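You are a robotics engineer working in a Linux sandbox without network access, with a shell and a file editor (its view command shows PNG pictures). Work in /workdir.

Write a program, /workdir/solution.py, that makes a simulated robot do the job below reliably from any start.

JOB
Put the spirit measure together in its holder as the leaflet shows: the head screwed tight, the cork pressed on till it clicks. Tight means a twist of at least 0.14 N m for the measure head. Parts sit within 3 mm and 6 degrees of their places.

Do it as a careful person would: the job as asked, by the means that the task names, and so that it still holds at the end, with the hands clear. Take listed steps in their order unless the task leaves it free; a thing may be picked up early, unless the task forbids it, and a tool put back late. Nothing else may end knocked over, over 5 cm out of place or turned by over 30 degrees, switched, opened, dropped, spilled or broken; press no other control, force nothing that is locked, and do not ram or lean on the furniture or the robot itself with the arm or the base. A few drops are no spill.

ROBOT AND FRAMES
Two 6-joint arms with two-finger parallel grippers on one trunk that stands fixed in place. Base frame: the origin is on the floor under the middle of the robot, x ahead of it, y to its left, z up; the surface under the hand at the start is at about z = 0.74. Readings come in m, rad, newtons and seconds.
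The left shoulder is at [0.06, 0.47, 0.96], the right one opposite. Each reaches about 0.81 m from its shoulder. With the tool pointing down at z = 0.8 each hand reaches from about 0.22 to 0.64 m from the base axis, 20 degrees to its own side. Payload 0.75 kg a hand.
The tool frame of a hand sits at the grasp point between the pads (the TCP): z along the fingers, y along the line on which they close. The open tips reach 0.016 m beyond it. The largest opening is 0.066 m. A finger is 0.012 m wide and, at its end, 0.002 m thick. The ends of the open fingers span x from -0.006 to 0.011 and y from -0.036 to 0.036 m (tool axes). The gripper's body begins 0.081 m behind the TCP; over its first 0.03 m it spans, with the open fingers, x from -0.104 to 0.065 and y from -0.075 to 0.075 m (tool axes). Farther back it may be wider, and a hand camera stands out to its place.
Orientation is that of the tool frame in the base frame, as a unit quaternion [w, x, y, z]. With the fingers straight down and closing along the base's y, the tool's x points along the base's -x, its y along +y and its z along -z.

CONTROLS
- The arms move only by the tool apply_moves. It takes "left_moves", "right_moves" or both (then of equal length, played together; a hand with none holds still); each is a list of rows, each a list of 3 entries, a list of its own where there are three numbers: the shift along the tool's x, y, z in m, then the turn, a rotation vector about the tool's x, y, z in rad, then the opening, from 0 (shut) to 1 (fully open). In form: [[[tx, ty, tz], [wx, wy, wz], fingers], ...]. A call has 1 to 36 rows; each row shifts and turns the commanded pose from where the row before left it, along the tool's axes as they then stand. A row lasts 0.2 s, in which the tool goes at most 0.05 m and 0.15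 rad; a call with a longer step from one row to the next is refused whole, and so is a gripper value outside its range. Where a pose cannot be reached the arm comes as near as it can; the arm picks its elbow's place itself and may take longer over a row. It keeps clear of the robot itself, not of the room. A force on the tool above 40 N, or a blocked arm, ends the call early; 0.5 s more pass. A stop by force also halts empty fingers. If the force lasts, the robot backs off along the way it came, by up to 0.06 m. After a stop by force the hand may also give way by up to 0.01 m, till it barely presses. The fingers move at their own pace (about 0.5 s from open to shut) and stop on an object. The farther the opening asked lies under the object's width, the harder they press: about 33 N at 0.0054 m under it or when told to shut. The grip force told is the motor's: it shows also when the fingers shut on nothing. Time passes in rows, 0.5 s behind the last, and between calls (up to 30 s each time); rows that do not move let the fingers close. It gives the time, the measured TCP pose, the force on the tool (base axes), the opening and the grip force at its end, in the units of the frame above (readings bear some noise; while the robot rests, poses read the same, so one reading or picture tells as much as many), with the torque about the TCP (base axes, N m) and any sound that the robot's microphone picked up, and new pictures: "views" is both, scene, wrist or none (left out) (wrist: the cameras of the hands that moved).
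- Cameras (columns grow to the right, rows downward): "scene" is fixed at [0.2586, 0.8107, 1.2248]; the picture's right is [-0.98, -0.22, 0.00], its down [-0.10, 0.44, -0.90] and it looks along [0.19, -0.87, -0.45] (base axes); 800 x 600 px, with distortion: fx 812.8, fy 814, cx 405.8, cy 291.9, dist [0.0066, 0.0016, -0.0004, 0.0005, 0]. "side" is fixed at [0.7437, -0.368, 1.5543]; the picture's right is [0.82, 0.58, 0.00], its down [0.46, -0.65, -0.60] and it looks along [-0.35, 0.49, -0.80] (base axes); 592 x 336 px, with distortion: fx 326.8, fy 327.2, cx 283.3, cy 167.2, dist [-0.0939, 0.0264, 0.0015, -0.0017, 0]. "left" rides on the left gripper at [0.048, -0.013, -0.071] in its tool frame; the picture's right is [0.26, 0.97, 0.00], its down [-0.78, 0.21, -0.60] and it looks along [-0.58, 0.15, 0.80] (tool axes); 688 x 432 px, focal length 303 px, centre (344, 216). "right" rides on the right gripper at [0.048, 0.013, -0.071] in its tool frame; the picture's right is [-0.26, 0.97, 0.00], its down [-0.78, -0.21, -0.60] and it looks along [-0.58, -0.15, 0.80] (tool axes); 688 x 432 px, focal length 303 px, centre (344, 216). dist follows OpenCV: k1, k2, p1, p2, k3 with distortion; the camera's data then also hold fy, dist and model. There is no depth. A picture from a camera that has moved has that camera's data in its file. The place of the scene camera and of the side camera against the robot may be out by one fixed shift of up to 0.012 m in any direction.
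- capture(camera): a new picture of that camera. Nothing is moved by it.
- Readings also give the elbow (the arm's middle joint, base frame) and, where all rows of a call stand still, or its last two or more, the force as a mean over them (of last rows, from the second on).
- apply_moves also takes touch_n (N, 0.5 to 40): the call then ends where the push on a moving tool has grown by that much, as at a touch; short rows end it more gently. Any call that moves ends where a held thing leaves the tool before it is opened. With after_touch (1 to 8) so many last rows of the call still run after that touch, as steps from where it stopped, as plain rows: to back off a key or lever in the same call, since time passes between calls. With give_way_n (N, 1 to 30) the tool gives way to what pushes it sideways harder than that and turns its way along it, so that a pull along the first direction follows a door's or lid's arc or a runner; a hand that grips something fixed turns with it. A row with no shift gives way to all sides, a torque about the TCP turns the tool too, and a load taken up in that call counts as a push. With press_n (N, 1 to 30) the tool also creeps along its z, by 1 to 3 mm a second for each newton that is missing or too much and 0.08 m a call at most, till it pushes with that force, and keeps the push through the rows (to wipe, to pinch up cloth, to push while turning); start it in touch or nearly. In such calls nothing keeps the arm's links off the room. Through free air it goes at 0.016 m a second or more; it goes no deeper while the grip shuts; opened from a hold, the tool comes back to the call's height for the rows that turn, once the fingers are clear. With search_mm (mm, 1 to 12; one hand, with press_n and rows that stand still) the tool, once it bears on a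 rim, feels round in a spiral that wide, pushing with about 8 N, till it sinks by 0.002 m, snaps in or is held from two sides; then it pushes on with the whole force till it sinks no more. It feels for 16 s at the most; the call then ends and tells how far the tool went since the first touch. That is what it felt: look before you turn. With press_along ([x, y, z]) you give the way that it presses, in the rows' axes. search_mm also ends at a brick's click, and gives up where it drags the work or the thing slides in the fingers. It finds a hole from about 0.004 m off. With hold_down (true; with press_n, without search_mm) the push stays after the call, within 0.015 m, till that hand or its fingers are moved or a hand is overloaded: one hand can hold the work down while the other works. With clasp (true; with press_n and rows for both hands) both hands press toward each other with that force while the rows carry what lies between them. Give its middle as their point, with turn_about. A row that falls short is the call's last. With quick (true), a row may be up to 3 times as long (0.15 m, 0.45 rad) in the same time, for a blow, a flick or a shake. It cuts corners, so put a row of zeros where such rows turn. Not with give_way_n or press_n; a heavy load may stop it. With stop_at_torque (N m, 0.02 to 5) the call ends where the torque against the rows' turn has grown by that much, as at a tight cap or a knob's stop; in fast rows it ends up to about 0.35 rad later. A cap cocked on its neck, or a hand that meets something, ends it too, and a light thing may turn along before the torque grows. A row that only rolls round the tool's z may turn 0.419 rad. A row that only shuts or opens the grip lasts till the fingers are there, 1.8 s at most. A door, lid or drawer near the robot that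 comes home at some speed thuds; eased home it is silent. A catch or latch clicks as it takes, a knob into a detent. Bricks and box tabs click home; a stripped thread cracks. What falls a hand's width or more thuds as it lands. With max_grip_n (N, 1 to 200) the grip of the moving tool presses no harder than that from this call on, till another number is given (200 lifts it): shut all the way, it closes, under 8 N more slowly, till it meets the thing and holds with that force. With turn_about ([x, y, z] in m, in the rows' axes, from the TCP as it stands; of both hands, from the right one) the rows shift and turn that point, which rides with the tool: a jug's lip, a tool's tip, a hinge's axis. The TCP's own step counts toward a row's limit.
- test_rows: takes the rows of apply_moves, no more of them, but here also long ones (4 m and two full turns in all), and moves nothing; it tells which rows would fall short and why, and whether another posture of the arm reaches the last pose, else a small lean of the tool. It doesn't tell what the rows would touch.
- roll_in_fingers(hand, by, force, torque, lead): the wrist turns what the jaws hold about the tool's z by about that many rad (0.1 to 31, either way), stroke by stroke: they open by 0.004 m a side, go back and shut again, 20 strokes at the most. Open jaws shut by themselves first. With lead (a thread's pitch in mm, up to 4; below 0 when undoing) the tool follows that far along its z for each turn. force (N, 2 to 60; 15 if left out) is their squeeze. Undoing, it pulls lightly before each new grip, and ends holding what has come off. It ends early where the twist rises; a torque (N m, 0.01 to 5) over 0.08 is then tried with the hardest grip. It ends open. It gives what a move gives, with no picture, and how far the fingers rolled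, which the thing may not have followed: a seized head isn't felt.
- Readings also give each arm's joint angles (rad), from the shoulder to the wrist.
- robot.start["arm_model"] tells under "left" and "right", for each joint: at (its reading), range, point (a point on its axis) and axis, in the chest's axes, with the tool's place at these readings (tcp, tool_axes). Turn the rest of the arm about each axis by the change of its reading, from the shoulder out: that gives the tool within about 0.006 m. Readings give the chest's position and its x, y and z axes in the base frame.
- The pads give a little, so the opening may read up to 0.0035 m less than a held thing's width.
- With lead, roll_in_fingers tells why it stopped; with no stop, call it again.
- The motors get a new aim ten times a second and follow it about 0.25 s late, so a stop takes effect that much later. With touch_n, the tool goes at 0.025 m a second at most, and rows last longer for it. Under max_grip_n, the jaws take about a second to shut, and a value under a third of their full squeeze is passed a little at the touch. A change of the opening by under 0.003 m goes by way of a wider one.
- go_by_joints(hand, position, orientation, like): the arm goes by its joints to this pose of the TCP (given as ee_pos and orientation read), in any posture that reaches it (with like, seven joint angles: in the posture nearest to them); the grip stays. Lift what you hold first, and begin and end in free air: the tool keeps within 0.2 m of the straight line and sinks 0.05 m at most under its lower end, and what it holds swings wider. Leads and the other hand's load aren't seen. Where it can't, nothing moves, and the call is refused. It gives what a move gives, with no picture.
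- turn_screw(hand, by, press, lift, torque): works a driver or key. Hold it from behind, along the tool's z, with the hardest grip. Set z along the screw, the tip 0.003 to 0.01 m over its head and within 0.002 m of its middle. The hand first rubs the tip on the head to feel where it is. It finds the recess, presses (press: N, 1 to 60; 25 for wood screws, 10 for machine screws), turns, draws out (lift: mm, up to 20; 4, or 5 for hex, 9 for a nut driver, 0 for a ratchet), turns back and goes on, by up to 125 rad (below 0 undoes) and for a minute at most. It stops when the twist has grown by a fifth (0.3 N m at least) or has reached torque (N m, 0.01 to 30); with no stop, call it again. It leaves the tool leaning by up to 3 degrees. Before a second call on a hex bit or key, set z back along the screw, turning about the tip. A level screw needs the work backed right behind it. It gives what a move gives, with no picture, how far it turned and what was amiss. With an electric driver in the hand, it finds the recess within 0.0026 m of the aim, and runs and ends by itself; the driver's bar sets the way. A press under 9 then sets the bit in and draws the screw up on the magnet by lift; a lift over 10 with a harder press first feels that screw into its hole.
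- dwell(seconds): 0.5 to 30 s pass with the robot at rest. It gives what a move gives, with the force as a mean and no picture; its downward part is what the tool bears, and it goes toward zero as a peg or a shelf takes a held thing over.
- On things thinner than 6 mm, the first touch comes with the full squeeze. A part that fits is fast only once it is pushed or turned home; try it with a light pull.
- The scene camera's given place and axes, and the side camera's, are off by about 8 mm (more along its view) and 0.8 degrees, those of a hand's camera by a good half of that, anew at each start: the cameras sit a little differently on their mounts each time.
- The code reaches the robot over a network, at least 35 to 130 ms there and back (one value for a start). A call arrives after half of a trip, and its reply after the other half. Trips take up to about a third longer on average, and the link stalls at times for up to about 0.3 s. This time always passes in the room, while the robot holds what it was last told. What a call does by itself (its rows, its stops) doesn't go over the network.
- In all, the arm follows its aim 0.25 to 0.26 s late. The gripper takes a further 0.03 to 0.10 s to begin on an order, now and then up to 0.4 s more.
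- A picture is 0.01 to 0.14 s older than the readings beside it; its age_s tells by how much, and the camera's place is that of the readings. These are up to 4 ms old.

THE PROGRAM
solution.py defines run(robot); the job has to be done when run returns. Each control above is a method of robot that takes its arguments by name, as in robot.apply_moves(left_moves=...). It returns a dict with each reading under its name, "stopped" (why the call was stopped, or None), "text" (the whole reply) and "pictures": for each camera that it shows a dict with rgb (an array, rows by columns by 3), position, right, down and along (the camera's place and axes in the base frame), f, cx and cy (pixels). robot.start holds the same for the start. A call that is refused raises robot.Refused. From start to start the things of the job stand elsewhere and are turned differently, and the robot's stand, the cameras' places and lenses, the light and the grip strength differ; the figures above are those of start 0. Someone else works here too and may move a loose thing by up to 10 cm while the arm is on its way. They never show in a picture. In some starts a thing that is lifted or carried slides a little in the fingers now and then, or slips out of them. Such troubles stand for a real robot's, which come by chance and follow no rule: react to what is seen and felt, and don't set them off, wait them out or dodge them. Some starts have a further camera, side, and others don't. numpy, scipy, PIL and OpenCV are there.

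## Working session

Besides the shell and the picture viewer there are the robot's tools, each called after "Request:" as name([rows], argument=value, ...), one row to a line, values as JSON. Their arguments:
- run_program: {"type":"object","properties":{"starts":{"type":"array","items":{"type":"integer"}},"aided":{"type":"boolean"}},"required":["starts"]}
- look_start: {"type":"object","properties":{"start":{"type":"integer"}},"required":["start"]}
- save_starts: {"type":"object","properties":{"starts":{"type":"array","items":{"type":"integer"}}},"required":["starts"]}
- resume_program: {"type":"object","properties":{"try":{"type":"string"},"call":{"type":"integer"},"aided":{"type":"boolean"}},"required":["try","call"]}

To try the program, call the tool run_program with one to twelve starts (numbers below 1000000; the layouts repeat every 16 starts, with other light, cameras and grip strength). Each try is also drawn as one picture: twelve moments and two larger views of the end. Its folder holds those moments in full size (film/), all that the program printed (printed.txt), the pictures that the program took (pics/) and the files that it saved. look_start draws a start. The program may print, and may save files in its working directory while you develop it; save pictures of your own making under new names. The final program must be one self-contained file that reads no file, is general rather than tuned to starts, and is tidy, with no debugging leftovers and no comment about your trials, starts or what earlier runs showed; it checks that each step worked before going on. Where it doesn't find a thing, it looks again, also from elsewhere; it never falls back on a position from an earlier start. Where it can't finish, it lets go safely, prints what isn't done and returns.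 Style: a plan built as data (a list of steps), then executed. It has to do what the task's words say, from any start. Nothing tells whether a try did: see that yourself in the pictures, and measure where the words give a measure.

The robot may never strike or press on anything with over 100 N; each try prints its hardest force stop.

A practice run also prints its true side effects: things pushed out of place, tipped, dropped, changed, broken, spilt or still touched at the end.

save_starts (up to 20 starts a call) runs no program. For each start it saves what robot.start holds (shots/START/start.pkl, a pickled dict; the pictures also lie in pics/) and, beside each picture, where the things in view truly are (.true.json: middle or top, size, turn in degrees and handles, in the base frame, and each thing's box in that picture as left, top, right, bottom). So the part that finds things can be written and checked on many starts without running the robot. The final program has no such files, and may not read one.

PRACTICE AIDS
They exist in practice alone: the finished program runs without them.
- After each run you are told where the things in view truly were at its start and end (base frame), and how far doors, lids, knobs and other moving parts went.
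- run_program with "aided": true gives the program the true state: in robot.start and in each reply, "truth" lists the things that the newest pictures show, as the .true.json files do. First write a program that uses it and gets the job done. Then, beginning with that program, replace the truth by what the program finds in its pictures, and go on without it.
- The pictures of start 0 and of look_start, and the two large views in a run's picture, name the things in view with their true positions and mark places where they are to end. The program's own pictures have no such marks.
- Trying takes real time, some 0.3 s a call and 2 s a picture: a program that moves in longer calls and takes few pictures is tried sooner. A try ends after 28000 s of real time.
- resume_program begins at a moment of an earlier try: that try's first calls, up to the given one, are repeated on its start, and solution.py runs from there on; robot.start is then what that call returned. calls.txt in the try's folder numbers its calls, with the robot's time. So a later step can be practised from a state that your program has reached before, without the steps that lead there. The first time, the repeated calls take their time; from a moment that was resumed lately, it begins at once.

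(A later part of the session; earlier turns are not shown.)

View /workdir/pics/scenes0.png

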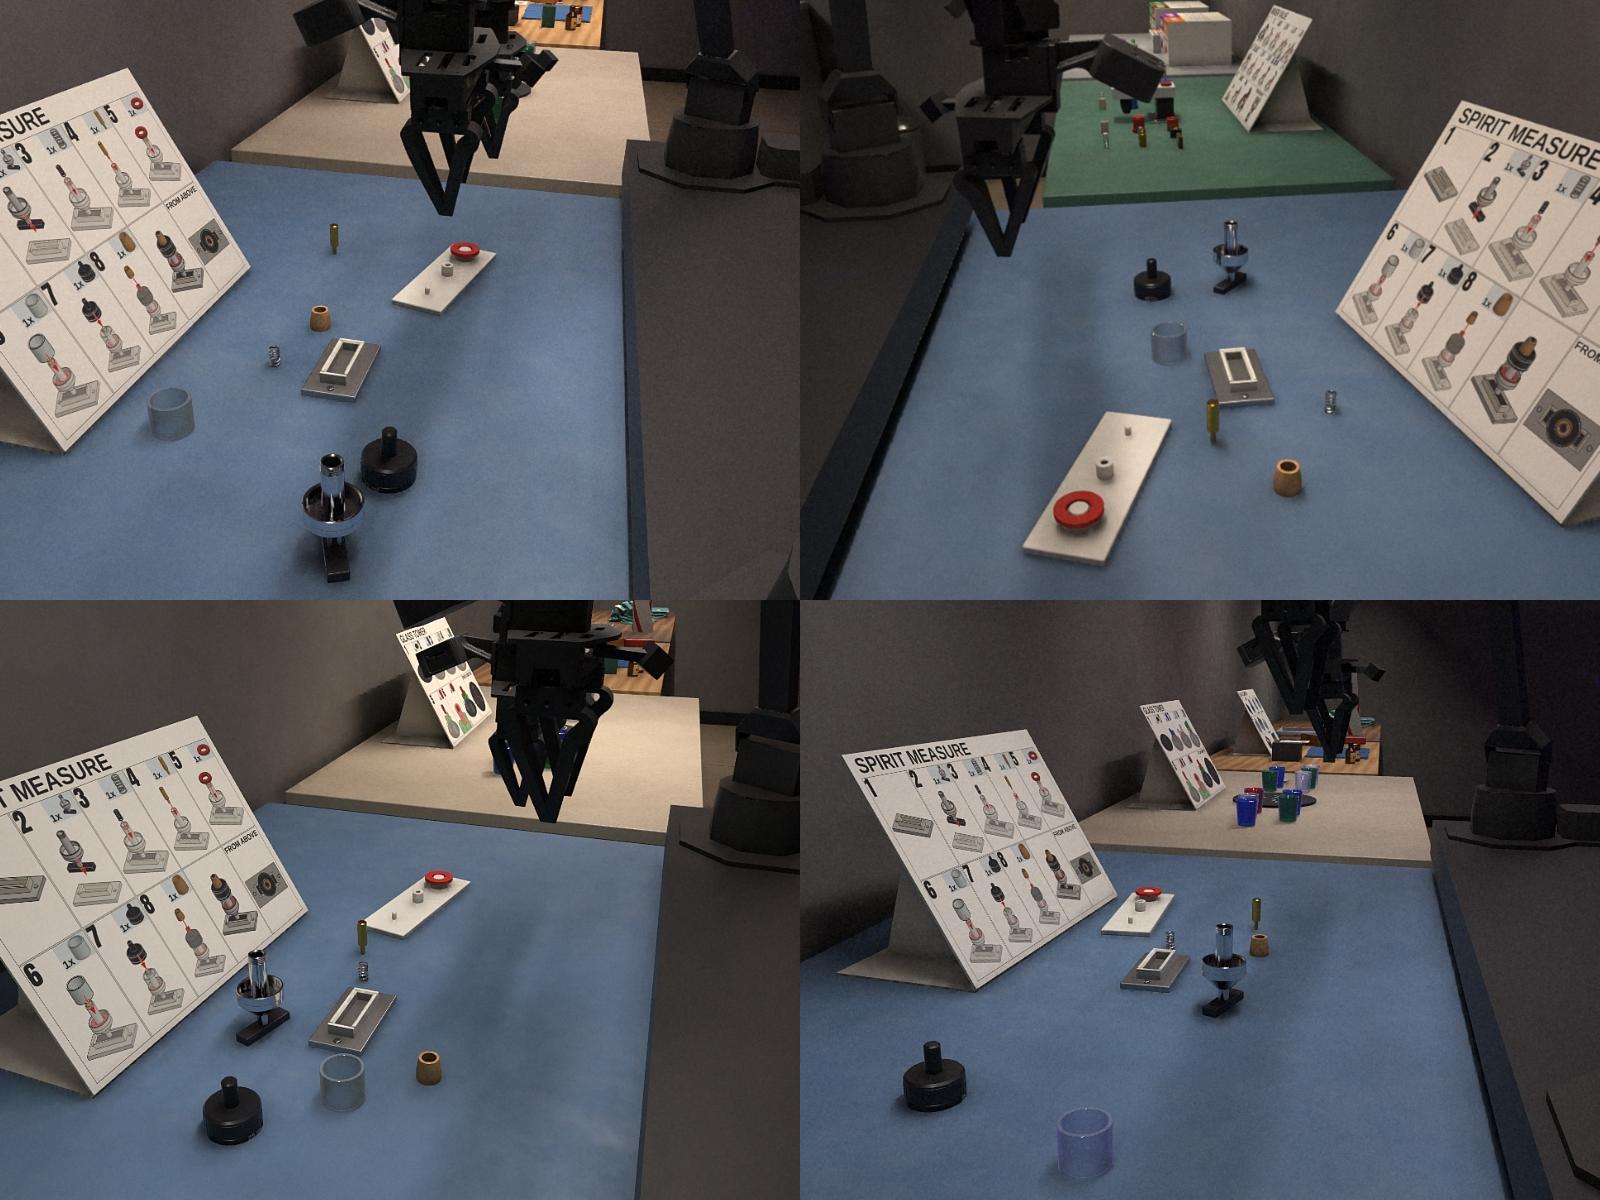

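View /workdir/pics/scenes2.png

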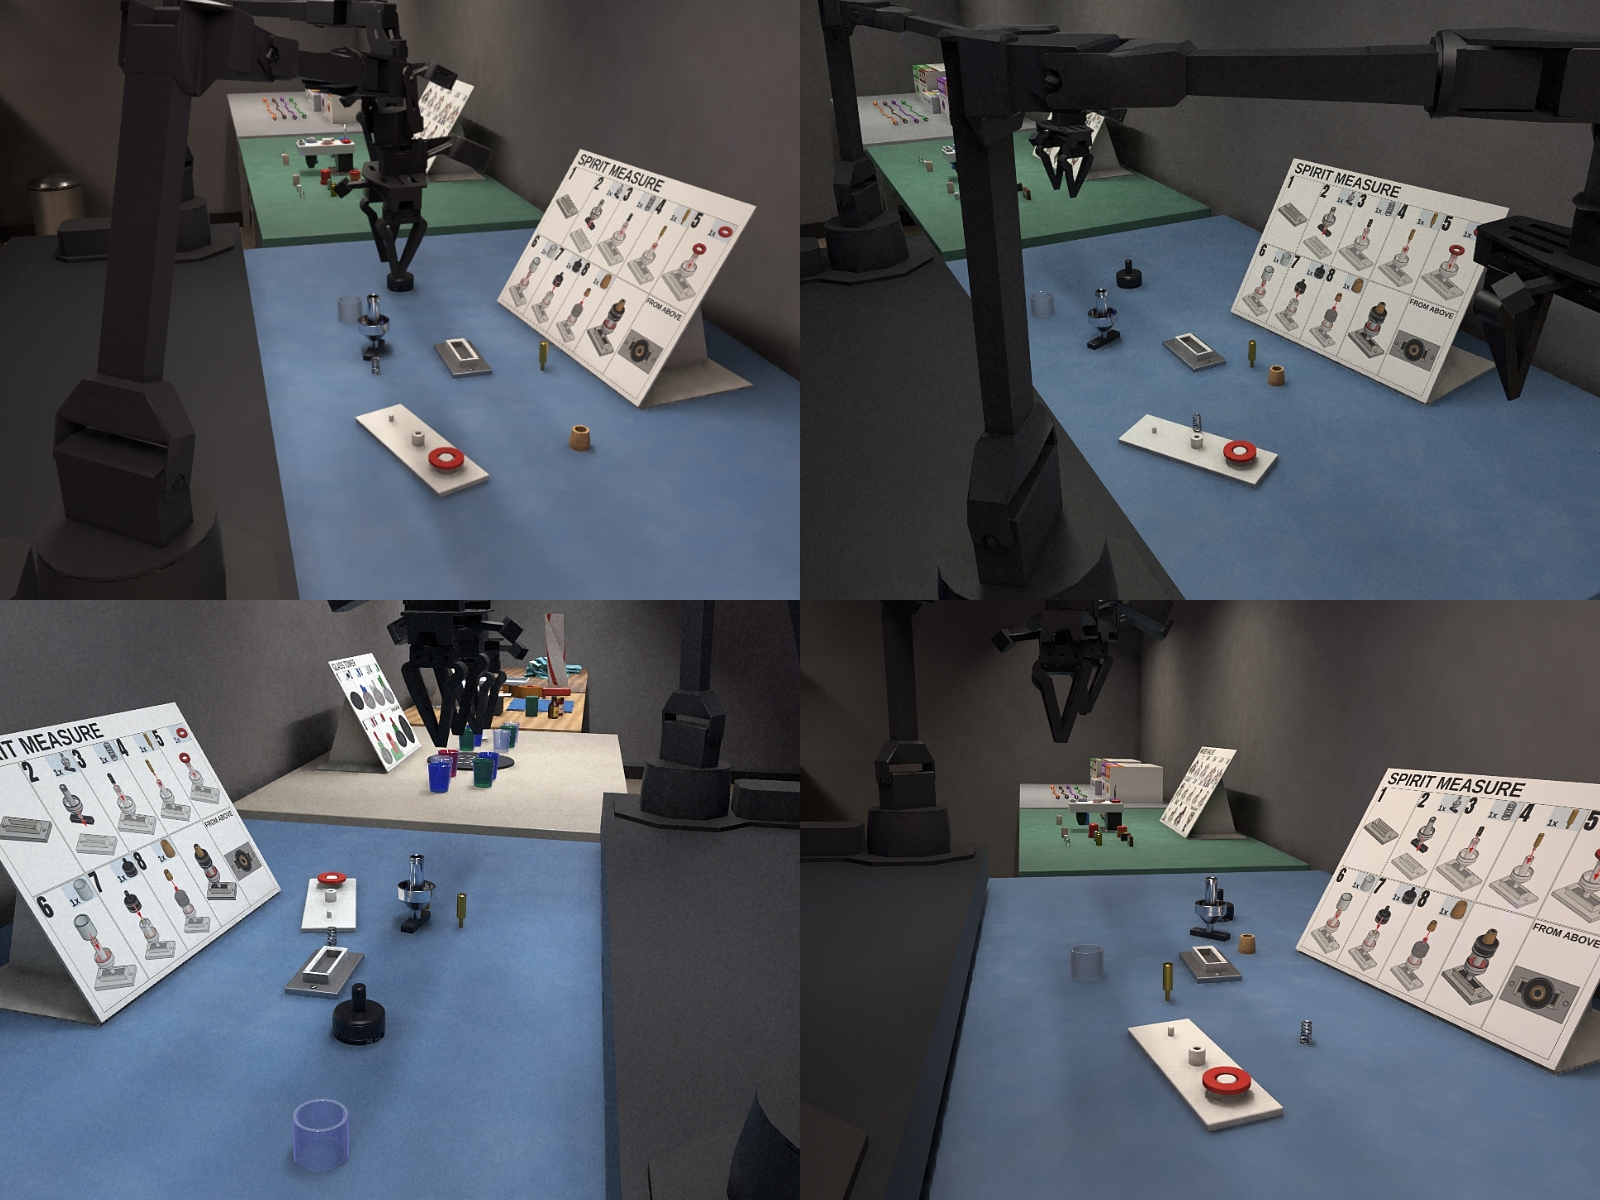

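View /workdir/pics/scenes1.png

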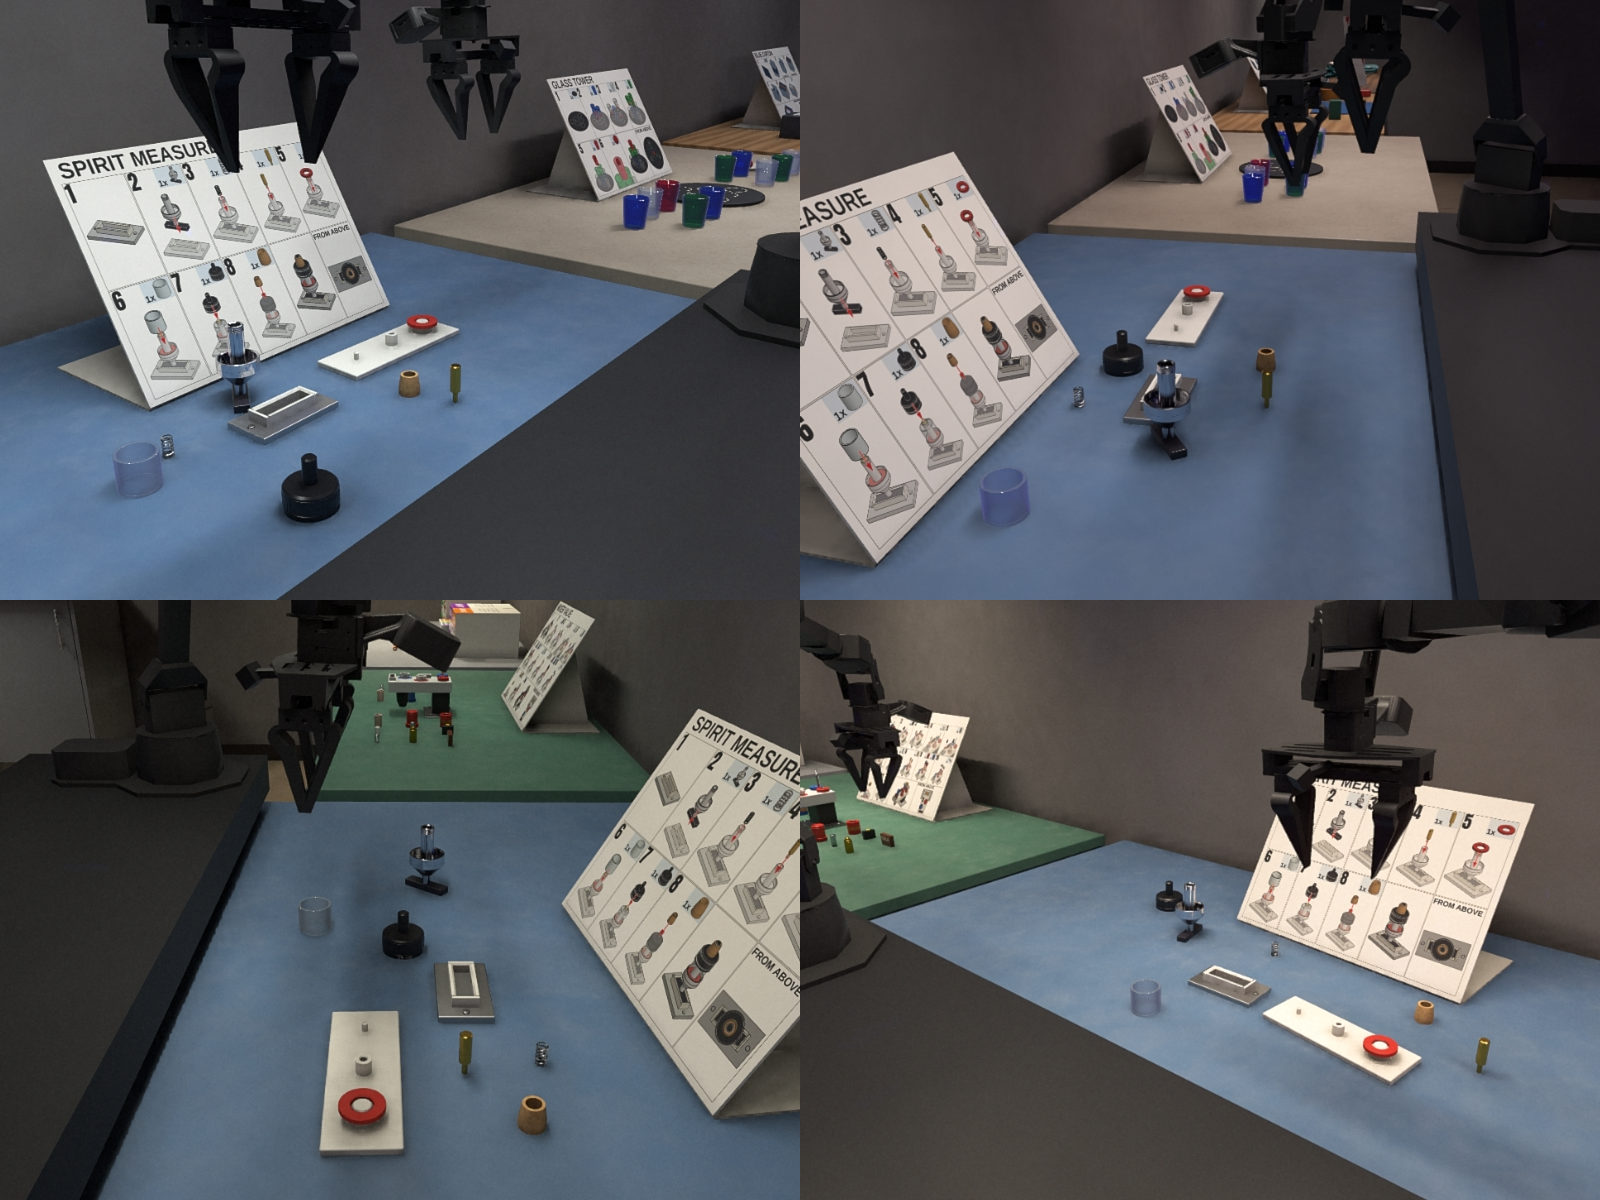

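View /workdir/pics/scenes3.png

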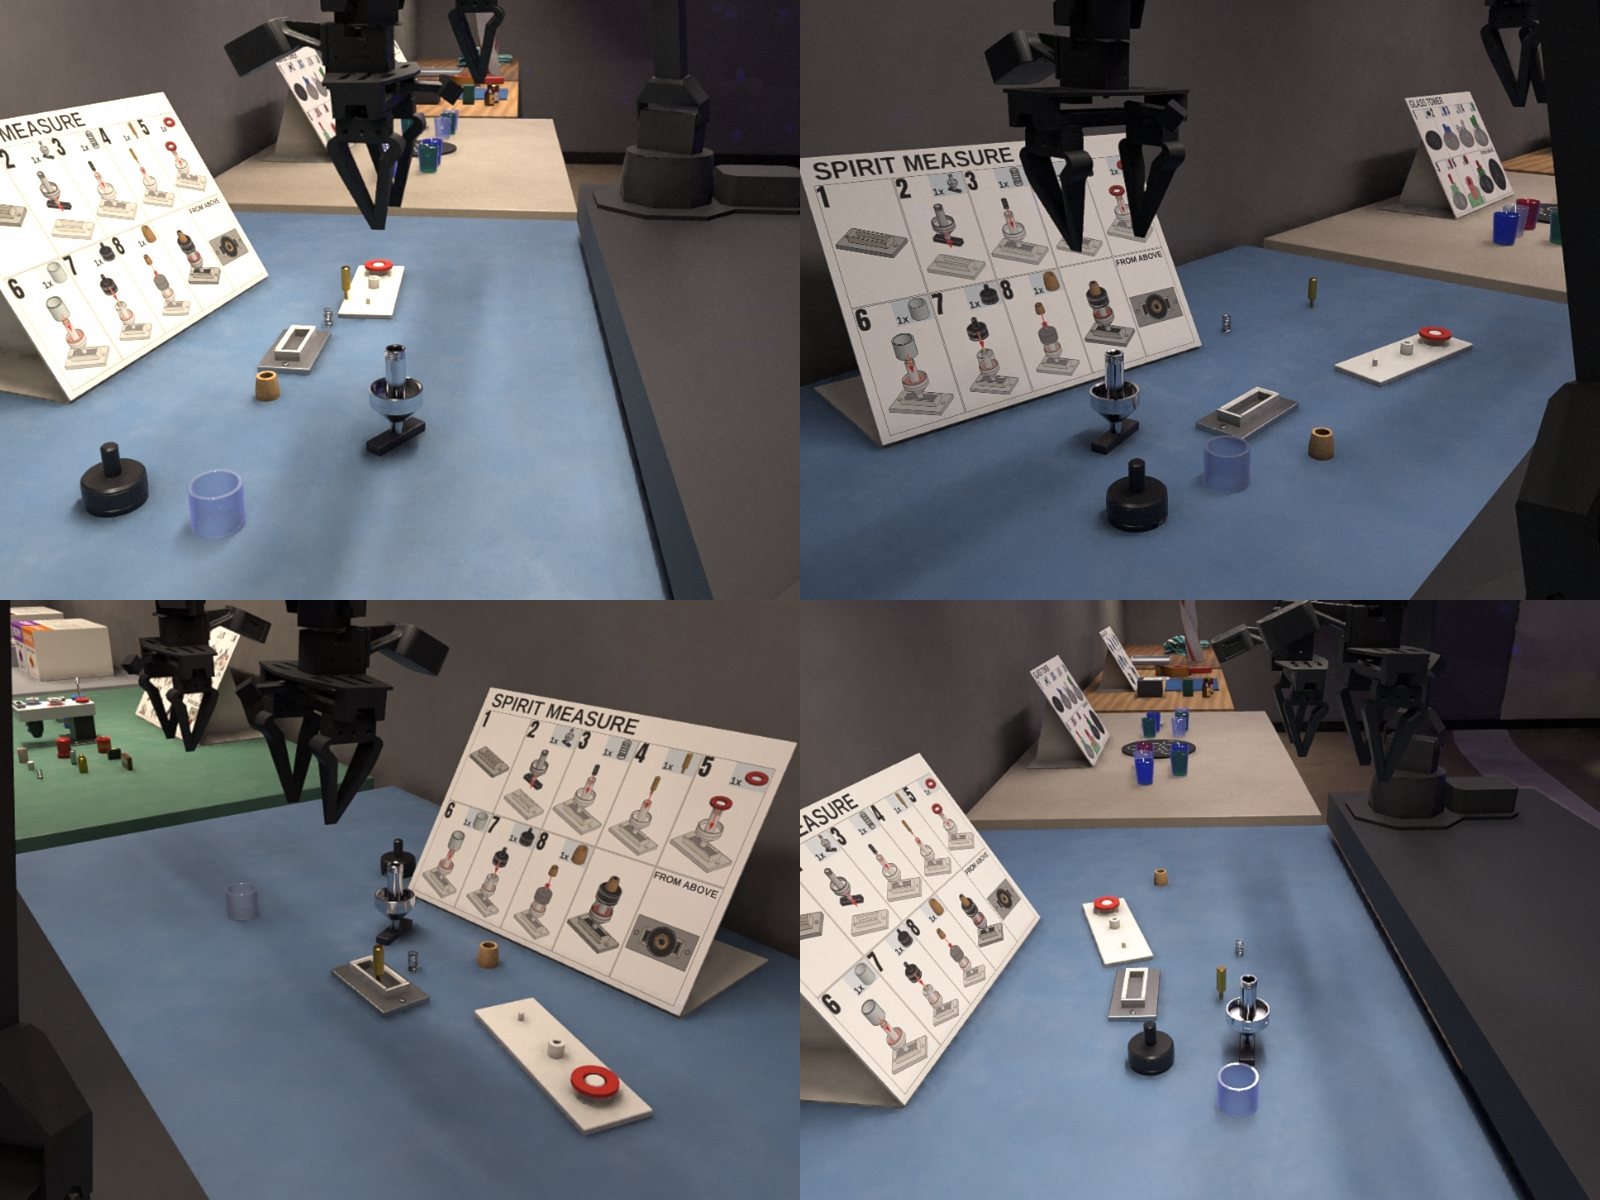

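Request:
look_start(start=14)

```text
time: 0.0
left_ee_pos: [0.3856, 0.162, 0.9804]
left_orientation: [-0.004, 0.001, 1.0, 0.004]
left_contact_force: [-0.1, 0.4, 0.3]
left_moment: [0.0, 0.03, -0.04]
left_grip_width: 0.066
left_grip_force: 0.1
left_joint angles: [0.757, 0.332, 0.0, 1.388, 0.0, 1.436, 0.756]
left_elbow: [0.172, 0.3641, 1.224]
right_ee_pos: [0.3709, -0.1928, 0.9971]
right_orientation: [-0.003, -0.001, 1.0, -0.003]
right_contact_force: [0.4, 0.3, 0.5]
right_moment: [-0.02, 0.01, 0.01]
right_grip_width: 0.066
right_grip_force: 0.0
right_joint angles: [0.728, 0.215, 0.0, 1.503, 0.0, 1.435, 0.724]
right_elbow: [0.1512, -0.389, 1.2402]
chest position: [-0.0001, -0.0001, 0.96]
chest axes: [[1.0, 0.0, 0.0], [0.0, 1.0, 0.0], [0.0, 0.0, 1.0]]
pictures: runs/002_start14/pics/000_scene.png, runs/002_start14/pics/000_right.png, runs/002_start14/pics/000_left.png, runs/002_start14/pics/000_side.png
```

```bash
cd /workdir; python3 -c "
from PIL import Image
W=Image.new('RGB',(1600,1300))
W.paste(Image.open('shots/14/pics/000_scene.png').crop((310,230,530,430)).resize((880,800),Image.LANCZOS),(0,0))
W.paste(Image.open('shots/14/pics/000_right.png'),(900,0))
W.paste(Image.open('shots/14/pics/000_left.png'),(900,440))
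W.paste(Image.open('shots/14/pics/000_side.png'),(0,820))
W.save('pics/a.png')
"
```

```text
(no output)
```

View /workdir/pics/a.png

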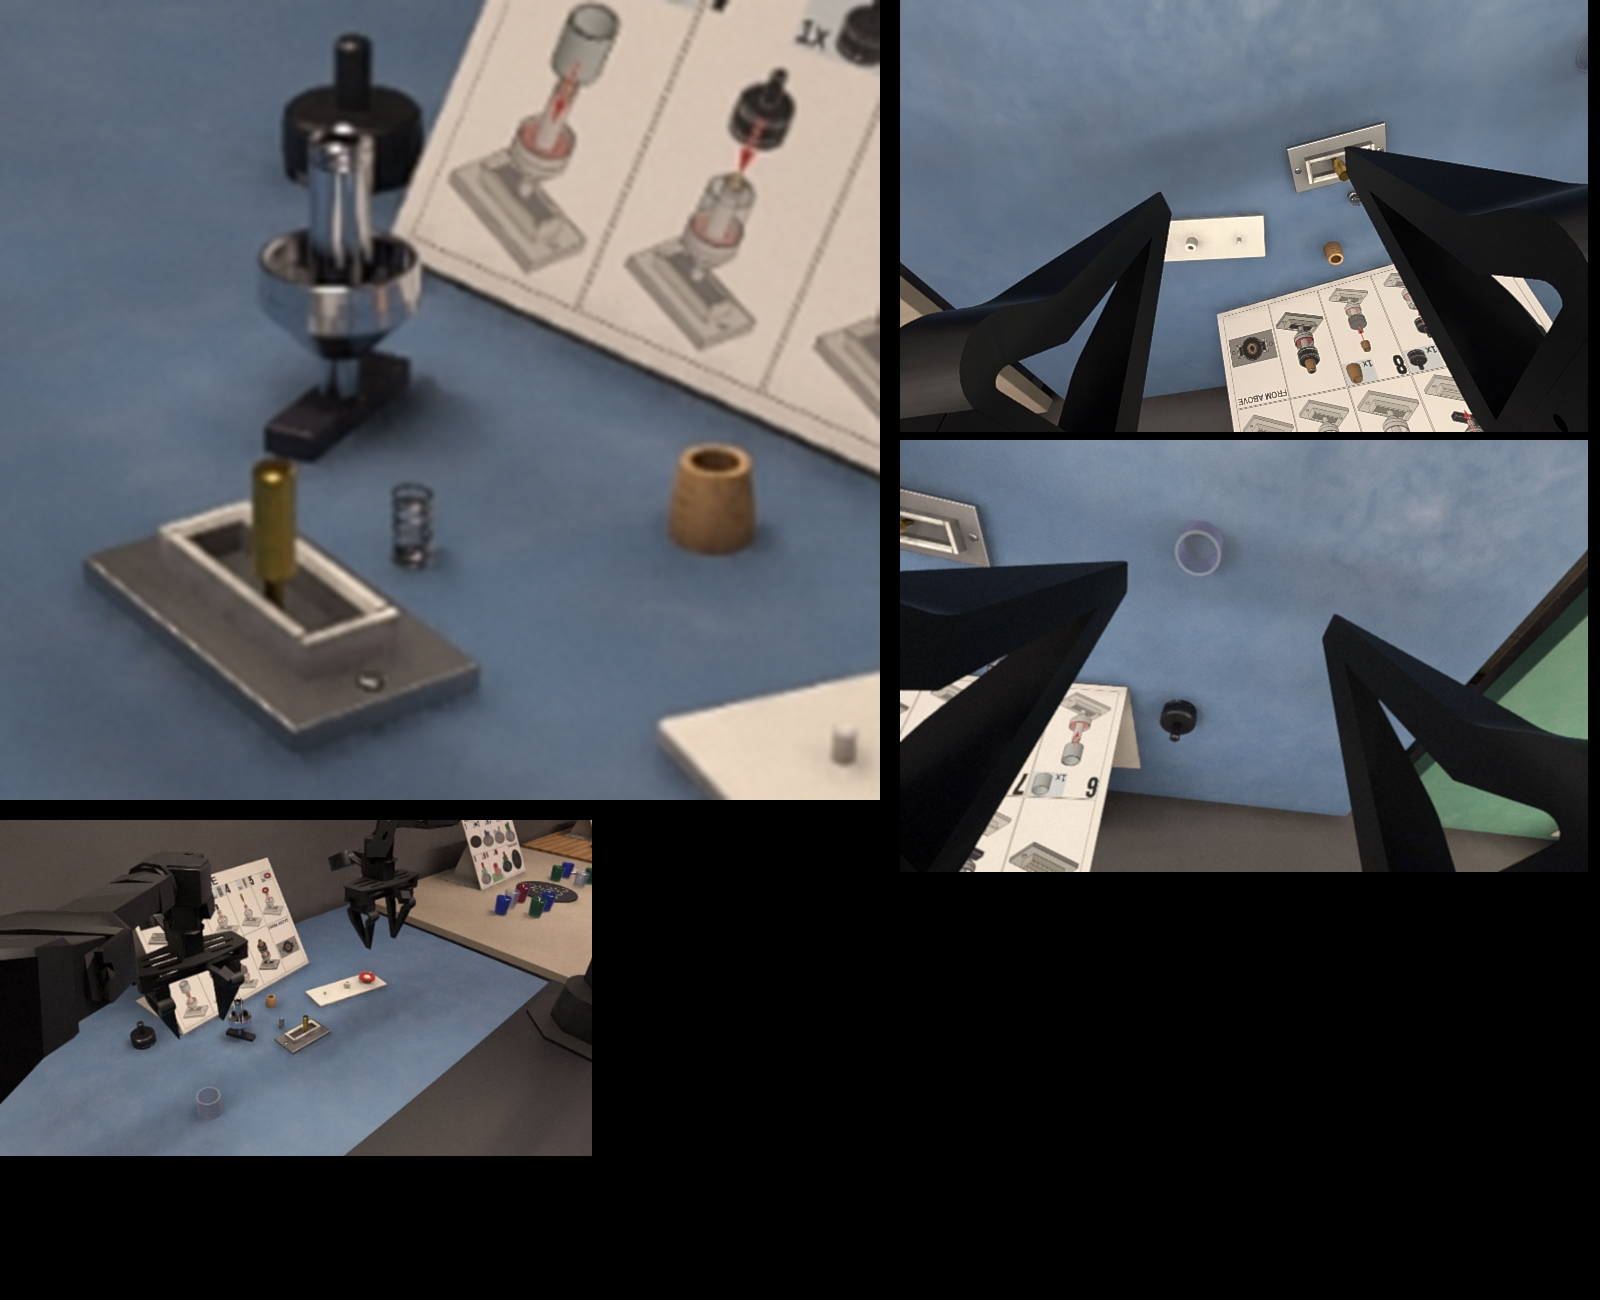

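```bash
cd /workdir; mkdir -p dev; cat > dev/base.py <<'EOF'
import numpy as np, pickle, os, sys, time
from scipy.spatial.transform import Rotation as Rot
np.set_printoptions(precision=4, suppress=True, linewidth=200)
DOWN = np.diag([-1., 1., -1.])
def Rz(a): return Rot.from_rotvec([0,0,a]).as_matrix()
def Ry(a): return Rot.from_rotvec([0,a,0]).as_matrix()
def Rx(a): return Rot.from_rotvec([a,0,0]).as_matrix()
def qmat(q): return Rot.from_quat([q[1],q[2],q[3],q[0]]).as_matrix()
def rv(R): return Rot.from_matrix(R).as_rotvec()
def mat(v): return Rot.from_rotvec(v).as_matrix()
LOG=[]
class Arm:
    def __init__(s, robot, side):
        s.robot, s.side = robot, side
        s.take(robot.start); s.cp, s.cR = s.p.copy(), s.R.copy(); s.g = min(1,s.w/0.066)
    def take(s, r):
        s.r=r; s.p=np.array(r[s.side+'_ee_pos']); s.R=qmat(r[s.side+'_orientation']); s.w=r[s.side+'_grip_width']; s.F=np.array(r[s.side+'_contact_force'])
        s.q=np.array(r[s.side+'_joint angles'])
    def rows(s, p, R, g, step=0.03, n=None, hold=0):
        w=rv(s.cR.T@R)
        n=n or max(1,int(np.ceil(max(np.linalg.norm(p-s.cp)/step, np.linalg.norm(w)/0.14))))
        out=[]; Rc=s.cR
        for i in range(n):
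            out.append([list(Rc.T@(p-s.cp)/n), list(w/n), g]); Rc=Rc@mat(w/n)
        out+= [[[0,0,0],[0,0,0],g]]*hold
        return out
    def go(s, p=None, R=None, g=None, step=0.03, n=None, hold=0, **kw):
        p=s.cp if p is None else np.array(p,float); R=s.cR if R is None else R; g=s.g if g is None else g
        r=s.robot.apply_moves(**{s.side+'_moves': s.rows(p,R,g,step,n,hold)}, **kw)
        s.cp,s.cR,s.g=p.copy(),R.copy(),g; s.take(r)
        print(s.side,'t',r['time'],'cmd',p,'err mm',(s.p-p)*1e3,'rot',np.degrees(rv(s.R@R.T)),'F',s.F,'w',s.w,r['stopped'])
        LOG.append(dict(r, cmd=(s.side,p.copy(),R.copy())))
        return r
def dump(): pickle.dump(LOG,open('log.pkl','wb'))
EOF
cat dev/base.py > solution.py; cat >> solution.py <<'EOF'
def run(robot):
    print(os.getcwd(), os.path.exists('/workdir/dev/base.py'), os.cpu_count())
    print(robot.start.get('truth'))
    print([a for a in dir(robot) if not a.startswith('_')])
    L=Arm(robot,'left'); R=Arm(robot,'right')
    r=R.go(); print(r['text'])
    R.go(); R.go()
    R.go(R.cp+[0.05,0,0]); R.go(); R.go()
    R.go(R.cp+[-0.05,0,0]); R.go(); R.go()
    for k in range(6): R.go(R.cp+[0.001,0,0])
    for k in range(6): R.go(R.cp+[0,0.001,0])
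    for k in range(6): R.go(R.cp+[0,0,-0.001])
    for k in range(6): R.go(R.cp+[0,0,0.001])
    L.go([0.35,0.35,1.0])
    for y,z in [(0.0,0.95),(-0.08,0.95),(0.08,0.95),(0,0.88)]:
        r=R.go([0.58,y,z+0.03],Ry(-0.35)@DOWN,views='wrist')
    print(r['text'])
    R.go([0.45,-0.2,0.98],DOWN)
    L.go([0.409,0.341,0.92],DOWN,views='wrist')
    L.go([0.409,0.341,0.87],DOWN,views='wrist')
    L.go([0.39,0.341,0.86],DOWN,views='wrist')
    L.go([0.45,0.341,0.87],DOWN,views='both')
    L.go([0.389,0.236,0.88],DOWN,views='wrist')
    L.go([0.389,0.236,0.83],DOWN,views='wrist')
    L.go([0.47,0.08,0.86],DOWN,views='wrist')
    L.go([0.47,0.08,0.80],DOWN,views='both')
    dump()
EOF
```

```text
(no output)
```

Request:
run_program(starts=[0], aided=true)

```text
start 0: the program ran to its end; ended at 48 s after 47 calls; force stops 0; side effects: none; picture: runs/003_start0/film.png
truly, at the start (base frame, m): measure body middle [0.409, 0.341, 0.787], turned -67.0 degrees; measure spring middle [0.558, 0.085, 0.751], turned 25.0 degrees; brass plunger middle [0.582, -0.217, 0.763], turned -53.0 degrees; red seal middle [0.395, -0.237, 0.76], turned -103.0 degrees; clear chamber middle [0.614, 0.22, 0.758], turned -66.0 degrees; measure head middle [0.389, 0.236, 0.765], turned 154.0 degrees; tapered cork middle [0.536, -0.01, 0.752], turned 179.0 degrees; draining board middle [0.409, -0.177, 0.751], turned -103.0 degrees
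truly, at the end (base frame, m): measure body middle [0.409, 0.341, 0.787], turned -67.0 degrees; measure spring middle [0.558, 0.085, 0.751], turned 25.0 degrees; brass plunger middle [0.582, -0.217, 0.763], turned -53.0 degrees; red seal middle [0.395, -0.237, 0.76], turned -103.0 degrees; clear chamber middle [0.614, 0.22, 0.758], turned -66.0 degrees; measure head middle [0.389, 0.236, 0.765], turned 154.0 degrees; tapered cork middle [0.536, -0.01, 0.752], turned 179.0 degrees; draining board middle [0.409, -0.177, 0.751], turned -103.0 degrees; leaflet middle [0.78, 0.072, 0.873], turned -92.0 degrees
0.35 1.  ] err mm [ 0.6 -2.3 -2. ] rot [-0.1137  0.9168  0.004 ] F [ 5.2 -2.9  1. ] w 0.0661 None
right t 31.1 cmd [0.58 0.   0.98] err mm [-142.   -28.9    3.5] rot [ 0.2992 12.715   0.2861] F [-1.9 -2.6 -0.7] w 0.0661 None
right t 32.5 cmd [ 0.58 -0.08  0.98] err mm [-140.   -29.1  -13.1] rot [-1.1115 13.6298 -0.3132] F [7.7 7.5 1. ] w 0.0661 None
right t 33.9 cmd [0.58 0.08 0.98] err mm [-139.8 -109.8    6.4] rot [ 0.585  12.0291 -0.0131] F [-3.8 -5.1 -1.3] w 0.0661 None
right t 35.5 cmd [0.58 0.   0.91] err mm [-156.7 -109.9  -11.6] rot [-1.2247 13.6297 -0.3332] F [6.7 6.2 0.2] w 0.0661 None
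time: 35.5
left_ee_pos: [0.3502, 0.3487, 0.9977]
left_orientation: [-0.01, 0.001, 1.0, 0.004]
left_contact_force: [3.8, -3.1, 0.7]
left_moment: [0.01, 0.06, 0.0]
left_grip_width: 0.0661
left_grip_force: 0.0
left_joint angles: [0.394, -0.108, 0.0, 1.906, 0.002, 1.368, 0.391]
left_elbow: [0.0849, 0.4598, 1.265]
right_ee_pos: [0.4233, -0.1099, 0.8984]
right_orientation: [0.056, 0.001, 0.998, -0.011]
right_contact_force: [6.7, 6.2, 0.2]
right_moment: [-0.12, 0.07, -0.06]
right_grip_width: 0.0661
right_grip_force: 0.1
right_joint angles: [0.819, 0.567, 0.0, 1.288, -0.103, 1.229, 0.85]
right_elbow: [0.204, -0.3159, 1.1808]
right joints allow a turn about the tool's z of: [2.094, -3.84]
chest position: [0.0001, 0.0001, 0.96]
chest axes: [[1.0, 0.0, 0.0], [0.0, 1.0, 0.0], [0.0, 0.0, 1.0]]
right t 38.0 cmd [ 0.45 -0.2   0.98] err mm [-134.9 -107.8   25.6] rot [-0.1148 12.7436  0.2296] F [5.1 3.6 0.8] w 0.0661 None
left t 39.4 cmd [0.409 0.341 0.92 ] err mm [-4.4  0.9  2.2] rot [-0.2292  0.3438 -0.2292] F [-4.9  1.9 -0.7] w 0.0661 None
left t 40.4 cmd [0.409 0.341 0.87 ] err mm [ 2.9 -0.9  6.1] rot [-0.4584 -0.5729 -0.1146] F [1.3 0.2 1.7] w 0.0661 None
left t 41.3 cmd [0.39  0.341 0.86 ] err mm [ 0.5  0.7 -5.2] rot [ 0.1146  1.0313 -0.3438] F [ 6.2 -0.6 -0.8] w 0.0661 None
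left t 42.5 cmd [0.45  0.341 0.87 ] err mm [-2.  -1.7  0.6] rot [-0.3438 -0.2292 -0.2292] F [-6.3  2.3 -1. ] w 0.0661 None
left t 44.2 cmd [0.389 0.236 0.88 ] err mm [ -2.9   2.7 -10.7] rot [ 0.4583  1.1459 -0.1146] F [ 1.3 -1.  -3.3] w 0.0661 None
left t 45.2 cmd [0.389 0.236 0.83 ] err mm [ 1.5 -0.5  6.7] rot [-0.4584 -0.3438 -0.1146] F [ 2.  -0.4  3.1] w 0.0661 None
left t 47.0 cmd [0.47 0.08 0.86] err mm [-1.2  1.1  1.1] rot [-0.1146  0.     -0.2292] F [-7.7  7.5 -1. ] w 0.0661 None
left t 48.1 cmd [0.47 0.08 0.8 ] err mm [ 2.1 -2.1  6.1] rot [-0.3438 -0.2292 -0.2292] F [ 1.6 -2.2  2.5] w 0.0661 None
```

```bash
cd /workdir/runs/003_start0; ls . pics film; head -c 9000 printed.txt; cat calls.txt | head -5
```

```text
.:
calls.txt
film
film.png
log.pkl
pics
printed.txt
solution.py

film:
00_0s.png
01_5s.png
02_10s.png
03_16s.png
04_21s.png
05_27s.png
06_27s.png
07_32s.png
08_38s.png
09_43s.png
10_48s.png
11_48s.png

pics:
000_left.json
000_left.png
000_right.json
000_right.png
000_scene.json
000_scene.png
000_side.json
000_side.png
040_right.json
040_right.png
041_right.json
041_right.png
043_right.json
043_right.png
044_right.json
044_right.png
047_left.json
047_left.png
048_left.json
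048_left.png
049_left.json
049_left.png
050_left.json
050_left.png
050_scene.json
050_scene.png
051_left.json
051_left.png
052_left.json
052_left.png
053_left.json
053_left.png
054_left.json
054_left.png
054_scene.json
054_scene.png
/workdir/runs/003_start0 True 2
[{'name': 'measure body', 'centre': [0.409, 0.341, 0.787], 'size': [0.064, 0.049, 0.094], 'yaw': -67.0, 'tilt': 0, 'foot_top_z': [0.74, 0.834]}, {'name': 'measure spring', 'centre': [0.558, 0.085, 0.751], 'size': [0.012, 0.011, 0.022], 'yaw': 25.0, 'tilt': 0, 'foot_top_z': [0.74, 0.762]}, {'name': 'brass plunger', 'centre': [0.582, -0.217, 0.763], 'size': [0.012, 0.012, 0.046], 'yaw': -53.0, 'tilt': 0, 'foot_top_z': [0.74, 0.786]}, {'name': 'red seal', 'centre': [0.395, -0.237, 0.76], 'size': [0.042, 0.042, 0.005], 'yaw': -103.0, 'tilt': 0, 'foot_top_z': [0.758, 0.763]}, {'name': 'clear chamber', 'centre': [0.614, 0.22, 0.758], 'size': [0.042, 0.042, 0.036], 'yaw': -66.0, 'tilt': 0, 'foot_top_z': [0.74, 0.776]}, {'name': 'measure head', 'centre': [0.389, 0.236, 0.765], 'size': [0.051, 0.051, 0.051], 'yaw': 154.0, 'tilt': 0, 'foot_top_z': [0.74, 0.791]}, {'name': 'tapered cork', 'centre': [0.536, -0.01, 0.752], 'size': [0.025, 0.025, 0.024], 'yaw': 179.0, 'tilt': 0, 'foot_top_z': [0.74, 0.764]}, {'name': 'draining board', 'centre': [0.409, -0.177, 0.751], 'size': [0.2, 0.07, 0.023], 'yaw': -103.0, 'tilt': 0, 'foot_top_z': [0.74, 0.763]}]
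['Refused', 'start']
right t 0.8 cmd [ 0.3497 -0.0544  0.9788] err mm [0.  0.1 0.1] rot [ 0.1146  0.     -0.0005] F [-3.3 -2.7 -2.2] w 0.0661 None
time: 0.8
left_ee_pos: [0.3504, 0.2286, 1.0258]
left_orientation: [-0.003, 0.001, 1.0, 0.004]
left_contact_force: [-0.5, 0.8, 0.3]
left_mean force: [-0.97, 0.41, -0.36]
left_moment: [0.03, -0.07, 0.01]
left_grip_width: 0.0661
left_grip_force: 0.1
left_joint angles: [0.693, 0.073, 0.0, 1.595, 0.0, 1.484, 0.691]
left_elbow: [0.1221, 0.4181, 1.2551]
right_ee_pos: [0.3497, -0.0543, 0.9789]
right_orientation: [-0.004, 0.0, 1.0, -0.005]
right_contact_force: [-3.3, -2.7, -2.2]
right_mean force: [-2.51, -2.8, -1.68]
right_moment: [0.07, -0.07, -0.01]
right_grip_width: 0.0661
right_grip_force: 0.1
right_joint angles: [0.963, 0.559, 0.0, 1.028, 0.0, 1.569, 0.962]
right_elbow: [0.1801, -0.2981, 1.1831]
right joints allow a turn about the tool's z of: [2.094, -4.014]
chest position: [0.0001, 0.0001, 0.96]
chest axes: [[1.0, 0.0, 0.0], [0.0, 1.0, 0.0], [0.0, 0.0, 1.0]]
right t 1.6 cmd [ 0.3497 -0.0544  0.9788] err mm [0.1 0.1 0.3] rot [ 0.1146 -0.2292  0.0009] F [-2.6 -3.2 -0.9] w 0.0661 None
right t 2.5 cmd [ 0.3497 -0.0544  0.9788] err mm [0.1 0.2 0.4] rot [ 0.1146 -0.2292  0.0009] F [-2.3 -2.6 -1.4] w 0.0661 None
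right t 3.5 cmd [ 0.3997 -0.0544  0.9788] err mm [-1.8  0.8  6.3] rot [ 0.4584 -0.3438  0.0002] F [-8.1 -7.5 -2.8] w 0.0661 None
right t 4.3 cmd [ 0.3997 -0.0544  0.9788] err mm [-1.3  1.1  6.1] rot [ 0.4584 -0.3438  0.0002] F [-7.1 -8.9 -3.9] w 0.0661 None
right t 5.2 cmd [ 0.3997 -0.0544  0.9788] err mm [-1.3  1.2  6.2] rot [ 0.4584 -0.3438  0.0002] F [-7.4 -8.5 -4. ] w 0.0661 None
right t 6.2 cmd [ 0.3497 -0.0544  0.9788] err mm [  3.2   0.1 -10.5] rot [-1.1452  0.8027  0.1143] F [ 6.3 10.1  1.3] w 0.0661 None
right t 7.0 cmd [ 0.3497 -0.0544  0.9788] err mm [  2.3  -0.2 -11.3] rot [-1.2603  0.802   0.0002] F [7.3 9.4 1.6] w 0.0661 None
right t 7.9 cmd [ 0.3497 -0.0544  0.9788] err mm [  2.2  -0.2 -11.2] rot [-1.2598  0.8027  0.1148] F [7.  9.1 1.7] w 0.0661 None
right t 8.8 cmd [ 0.3507 -0.0544  0.9788] err mm [  1.1  -0.3 -11.1] rot [-1.2598  0.8027  0.1148] F [6.3 8.8 1.4] w 0.0661 None
right t 9.6 cmd [ 0.3517 -0.0544  0.9788] err mm [  0.   -0.2 -10.9] rot [-1.1452  0.8027  0.1143] F [ 2.7  3.2 -0.7] w 0.0661 None
right t 10.4 cmd [ 0.3527 -0.0544  0.9788] err mm [ -0.8   0.  -10.6] rot [-1.1452  0.8027  0.1143] F [ 1.   0.9 -2.1] w 0.0661 None
right t 11.2 cmd [ 0.3537 -0.0544  0.9788] err mm [-1.3  0.4 -9.6] rot [-0.9161  0.6881  0.1141] F [-0.8 -1.2 -3.4] w 0.0661 None
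right t 12.1 cmd [ 0.3547 -0.0544  0.9788] err mm [-1.4 -0.2 -8.9] rot [-0.9161  0.5736  0.1148] F [-1.  -0.4 -2.1] w 0.0661 None
right t 12.9 cmd [ 0.3557 -0.0544  0.9788] err mm [-2.1 -0.1 -8.4] rot [-0.802   0.5729 -0.0002] F [-2.4 -2.  -2.1] w 0.0661 None
right t 13.8 cmd [ 0.3557 -0.0534  0.9788] err mm [-0.5  0.2 -5.6] rot [-0.3433  0.2299  0.1146] F [-3.2 -4.6 -3.3] w 0.0661 None
right t 14.6 cmd [ 0.3557 -0.0524  0.9788] err mm [-0.1 -0.1 -3.2] rot [-0.2287  0.1153  0.1148] F [-3.3 -5.4 -2.4] w 0.0661 None
right t 15.4 cmd [ 0.3557 -0.0514  0.9788] err mm [ 0.2 -1.2 -2.3] rot [-0.2287  0.0007  0.1155] F [-3.1 -5.1 -3.2] w 0.0661 None
right t 16.2 cmd [ 0.3557 -0.0504  0.9788] err mm [ 0.6 -1.3  0.5] rot [ 0.115  -0.1139  0.1148] F [-3.9 -6.9 -2.9] w 0.0661 None
right t 17.0 cmd [ 0.3557 -0.0494  0.9788] err mm [ 0.1 -1.3  2.2] rot [ 0.2296 -0.1139  0.1144] F [-3.7 -6.  -1.6] w 0.0661 None
right t 18.0 cmd [ 0.3557 -0.0484  0.9788] err mm [ 0.5 -1.3  3.8] rot [ 0.3438 -0.2292  0.    ] F [-6.  -7.7 -2.5] w 0.0661 None
right t 18.9 cmd [ 0.3557 -0.0484  0.9778] err mm [ 0.5 -1.2  4.8] rot [ 0.3438 -0.3438  0.0007] F [-4.  -5.6 -1.5] w 0.0661 None
right t 19.7 cmd [ 0.3557 -0.0484  0.9768] err mm [ 0.5 -1.1  5.8] rot [ 0.3442 -0.3431  0.1153] F [-2.  -3.7  0. ] w 0.0661 None
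right t 20.5 cmd [ 0.3557 -0.0484  0.9758] err mm [ 0.7 -0.8  6.4] rot [ 0.4584 -0.4584  0.0009] F [1.6 2.3 2.1] w 0.0661 None
right t 21.4 cmd [ 0.3557 -0.0484  0.9748] err mm [ 0.6 -0.8  7.1] rot [ 0.4588 -0.3431  0.1148] F [2.2 2.1 1.7] w 0.0661 None
right t 22.2 cmd [ 0.3557 -0.0484  0.9738] err mm [ 0.9 -0.1  7.8] rot [ 0.5729 -0.4584  0.0005] F [2.3 2.1 2.5] w 0.0661 None
right t 23.1 cmd [ 0.3557 -0.0484  0.9728] err mm [ 0.6 -0.7  6.1] rot [ 0.3438 -0.3438  0.0007] F [2.  3.  2.2] w 0.0661 None
right t 23.9 cmd [ 0.3557 -0.0484  0.9738] err mm [ 0.5 -0.7  4.9] rot [ 0.3438 -0.3438  0.0007] F [-1.2 -1.3 -0.2] w 0.0661 None
right t 24.7 cmd [ 0.3557 -0.0484  0.9748] err mm [ 0.4 -0.6  3.8] rot [ 0.3438 -0.3438  0.0007] F [-1.4 -1.3  0.7] w 0.0661 None
right t 25.5 cmd [ 0.3557 -0.0484  0.9758] err mm [ 0.3 -0.6  3.7] rot [ 0.3438 -0.3438  0.0007] F [-4.8 -7.4 -2.4] w 0.0661 None
right t 26.4 cmd [ 0.3557 -0.0484  0.9768] err mm [ 0.3 -0.5  2.9] rot [ 0.3438 -0.3438  0.0007] F [-4.7 -7.1 -3.5] w 0.0661 None
right t 27.2 cmd [ 0.3557 -0.0484  0.9778] err mm [ 0.1 -0.7  2. ] rot [ 0.3438 -0.2292  0.    ] F [-5.1 -7.3 -3.8] w 0.0661 None
right t 28.0 cmd [ 0.3557 -0.0484  0.9788] err mm [ 0.2 -0.4  3.5] rot [ 0.3438 -0.3438  0.0007] F [-5.6 -7.7 -3.7] w 0.0661 None
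left t 29.6 cmd [0.35 0.35 1.  ] err mm [ 0.6 -2.3 -2. ] rot [-0.1137  0.9168  0.004 ] F [ 5.2 -2.9  1. ] w 0.0661 None
right t 31.1 cmd [0.58 0.   0.98] err mm [-142.   -28.9    3.5] rot [ 0.2992 12.715   0.2861] F [-1.9 -2.6 -0.7] w 0.0661 None
right t 32.5 cmd [ 0.58 -0.08  0.98] err mm [-140.   -29.1  -13.1] rot [-1.1115 13.6298 -0.3132] F [7.7 7.5 1. ] w 0.0661 None
right t 33.9 cmd [0.58 0.08 0.98] err mm [-139.8 -109.8    6.4] rot [ 0.585  12.0291 -0.0131] F [-3.8 -5.1 -1.3] w 0.0661 None
right t 35.5 cmd [0.58 0.   0.91] err mm [-156.7 -109.9  -11.6] rot [-1.2247 13.6297 -0.3332] F [6.7 6.2 0.2] w 0.0661 None
time: 35.5
left_ee_pos: [0.3502, 0.3487, 0.9977]
left_orientation: [-0.01, 0.001, 1.0, 0.004]
left_contact_force: [3.8, -3.1, 0.7]
left_moment: [0.01, 0.06, 0.0]
left_grip_width: 0.0661
left_grip_force: 0.0
left_joint angles: [0.394, -0.108, 0.0, 1.906, 0.002, 1.368, 0.391]
left_elbow: [0.0849, 0.4598, 1.265]
right_ee_pos: [0.4233, -0.1099, 0.8984]
right_orientation: [0.056, 0.001, 0.998, -0.011]
right_contact_force: [6.7, 6.2, 0.2]
right_moment: [-0.12, 0.07, -0.06]
right_grip_width: 0.0661
right_grip_force: 0.1
right_joint angles: [0.819, 0.567, 0.0, 1.288, -0.103, 1.229, 0.85]
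right_elbow: [0.204, -0.3159, 1.1808]
right joints allow a turn about the tool's z of: [2.094, -3.84]
chest position: [0.0001, 0.0001, 0.96]
chest axes: [[1.0, 0.0, 0.0], [0.0, 1.0, 0.0], [0.0, 0.0, 1.0]]
right t 38.0 cmd [ 0.45 -0.2   0.98] err mm [-134.9 -107.8   25.6] rot [-0.1148 12.7436  0.2296] F [5.1 3.6 0.8] w 0.0661 None
left t 39.4 cmd [0.409 0.341 0.92 ] err mm [-4.4  0.9  2.2] rot [-0.2292  0.3438 -0.2292] F [-4.9  1.9 -0.7] w 0.0661 None
left t 40.4 cmd [0.409 0.341 0.87 ] err mm [ 2.9 -0.9  6.1] rot [-0.4584 -0.5729 -0.1146] F [1.3 0.2 1.7] w 0.0661 None
left t 41.3 cmd [0.39  0.341 0.86 ] err mm [ 0.5  0.7 -5.2] rot [ 0.1146  1.0313 -0.3438] F [ 6.2 -0.6 -0.8] w 0.0661 None
left t 42.5 cmd [0.45  0.341 0.87 ] err mm [-2.  -1.7  0.6] rot [-0.3438 -0.2292 -0.2292] F [-6.3  2.3 -1. ] w 0.0661 None
left t 44.2 cmd [0.389 0.236 0.88 ] err mm [ -2.9   2.7 -10.7] rot [ 0.4583  1.1459 -0.1146] F [ 1.3 -1.  -3.3] w 0.0661 None
left t 45.2 cmd [0.389 0.236 0.83 ] err mm [ 1.5 -0.5  6.7] rot [-0.4584 -0.3438 -0.1146] F [ 2.  -0.4  3.1] w 0.0661 None
left t 47.0 cmd [0.47 0.08 0.86] err mm [-1.2  1.1  1.1] rot [-0.1146  0.     -0.2292] F [-7.7  7.5 -1. ] w 0.0661 None
left t 48.1 cmd [0.47 0.08 0.8 ] err mm [ 2.1 -2.1  6.1] rot [-0.3438 -0.2292 -0.2292] F [ 1.6 -2.2  2.5] w 0.0661 None
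1 0.8 s apply_moves
2 1.6 s apply_moves
3 2.5 s apply_moves
4 3.5 s apply_moves
5 4.3 s apply_moves
```

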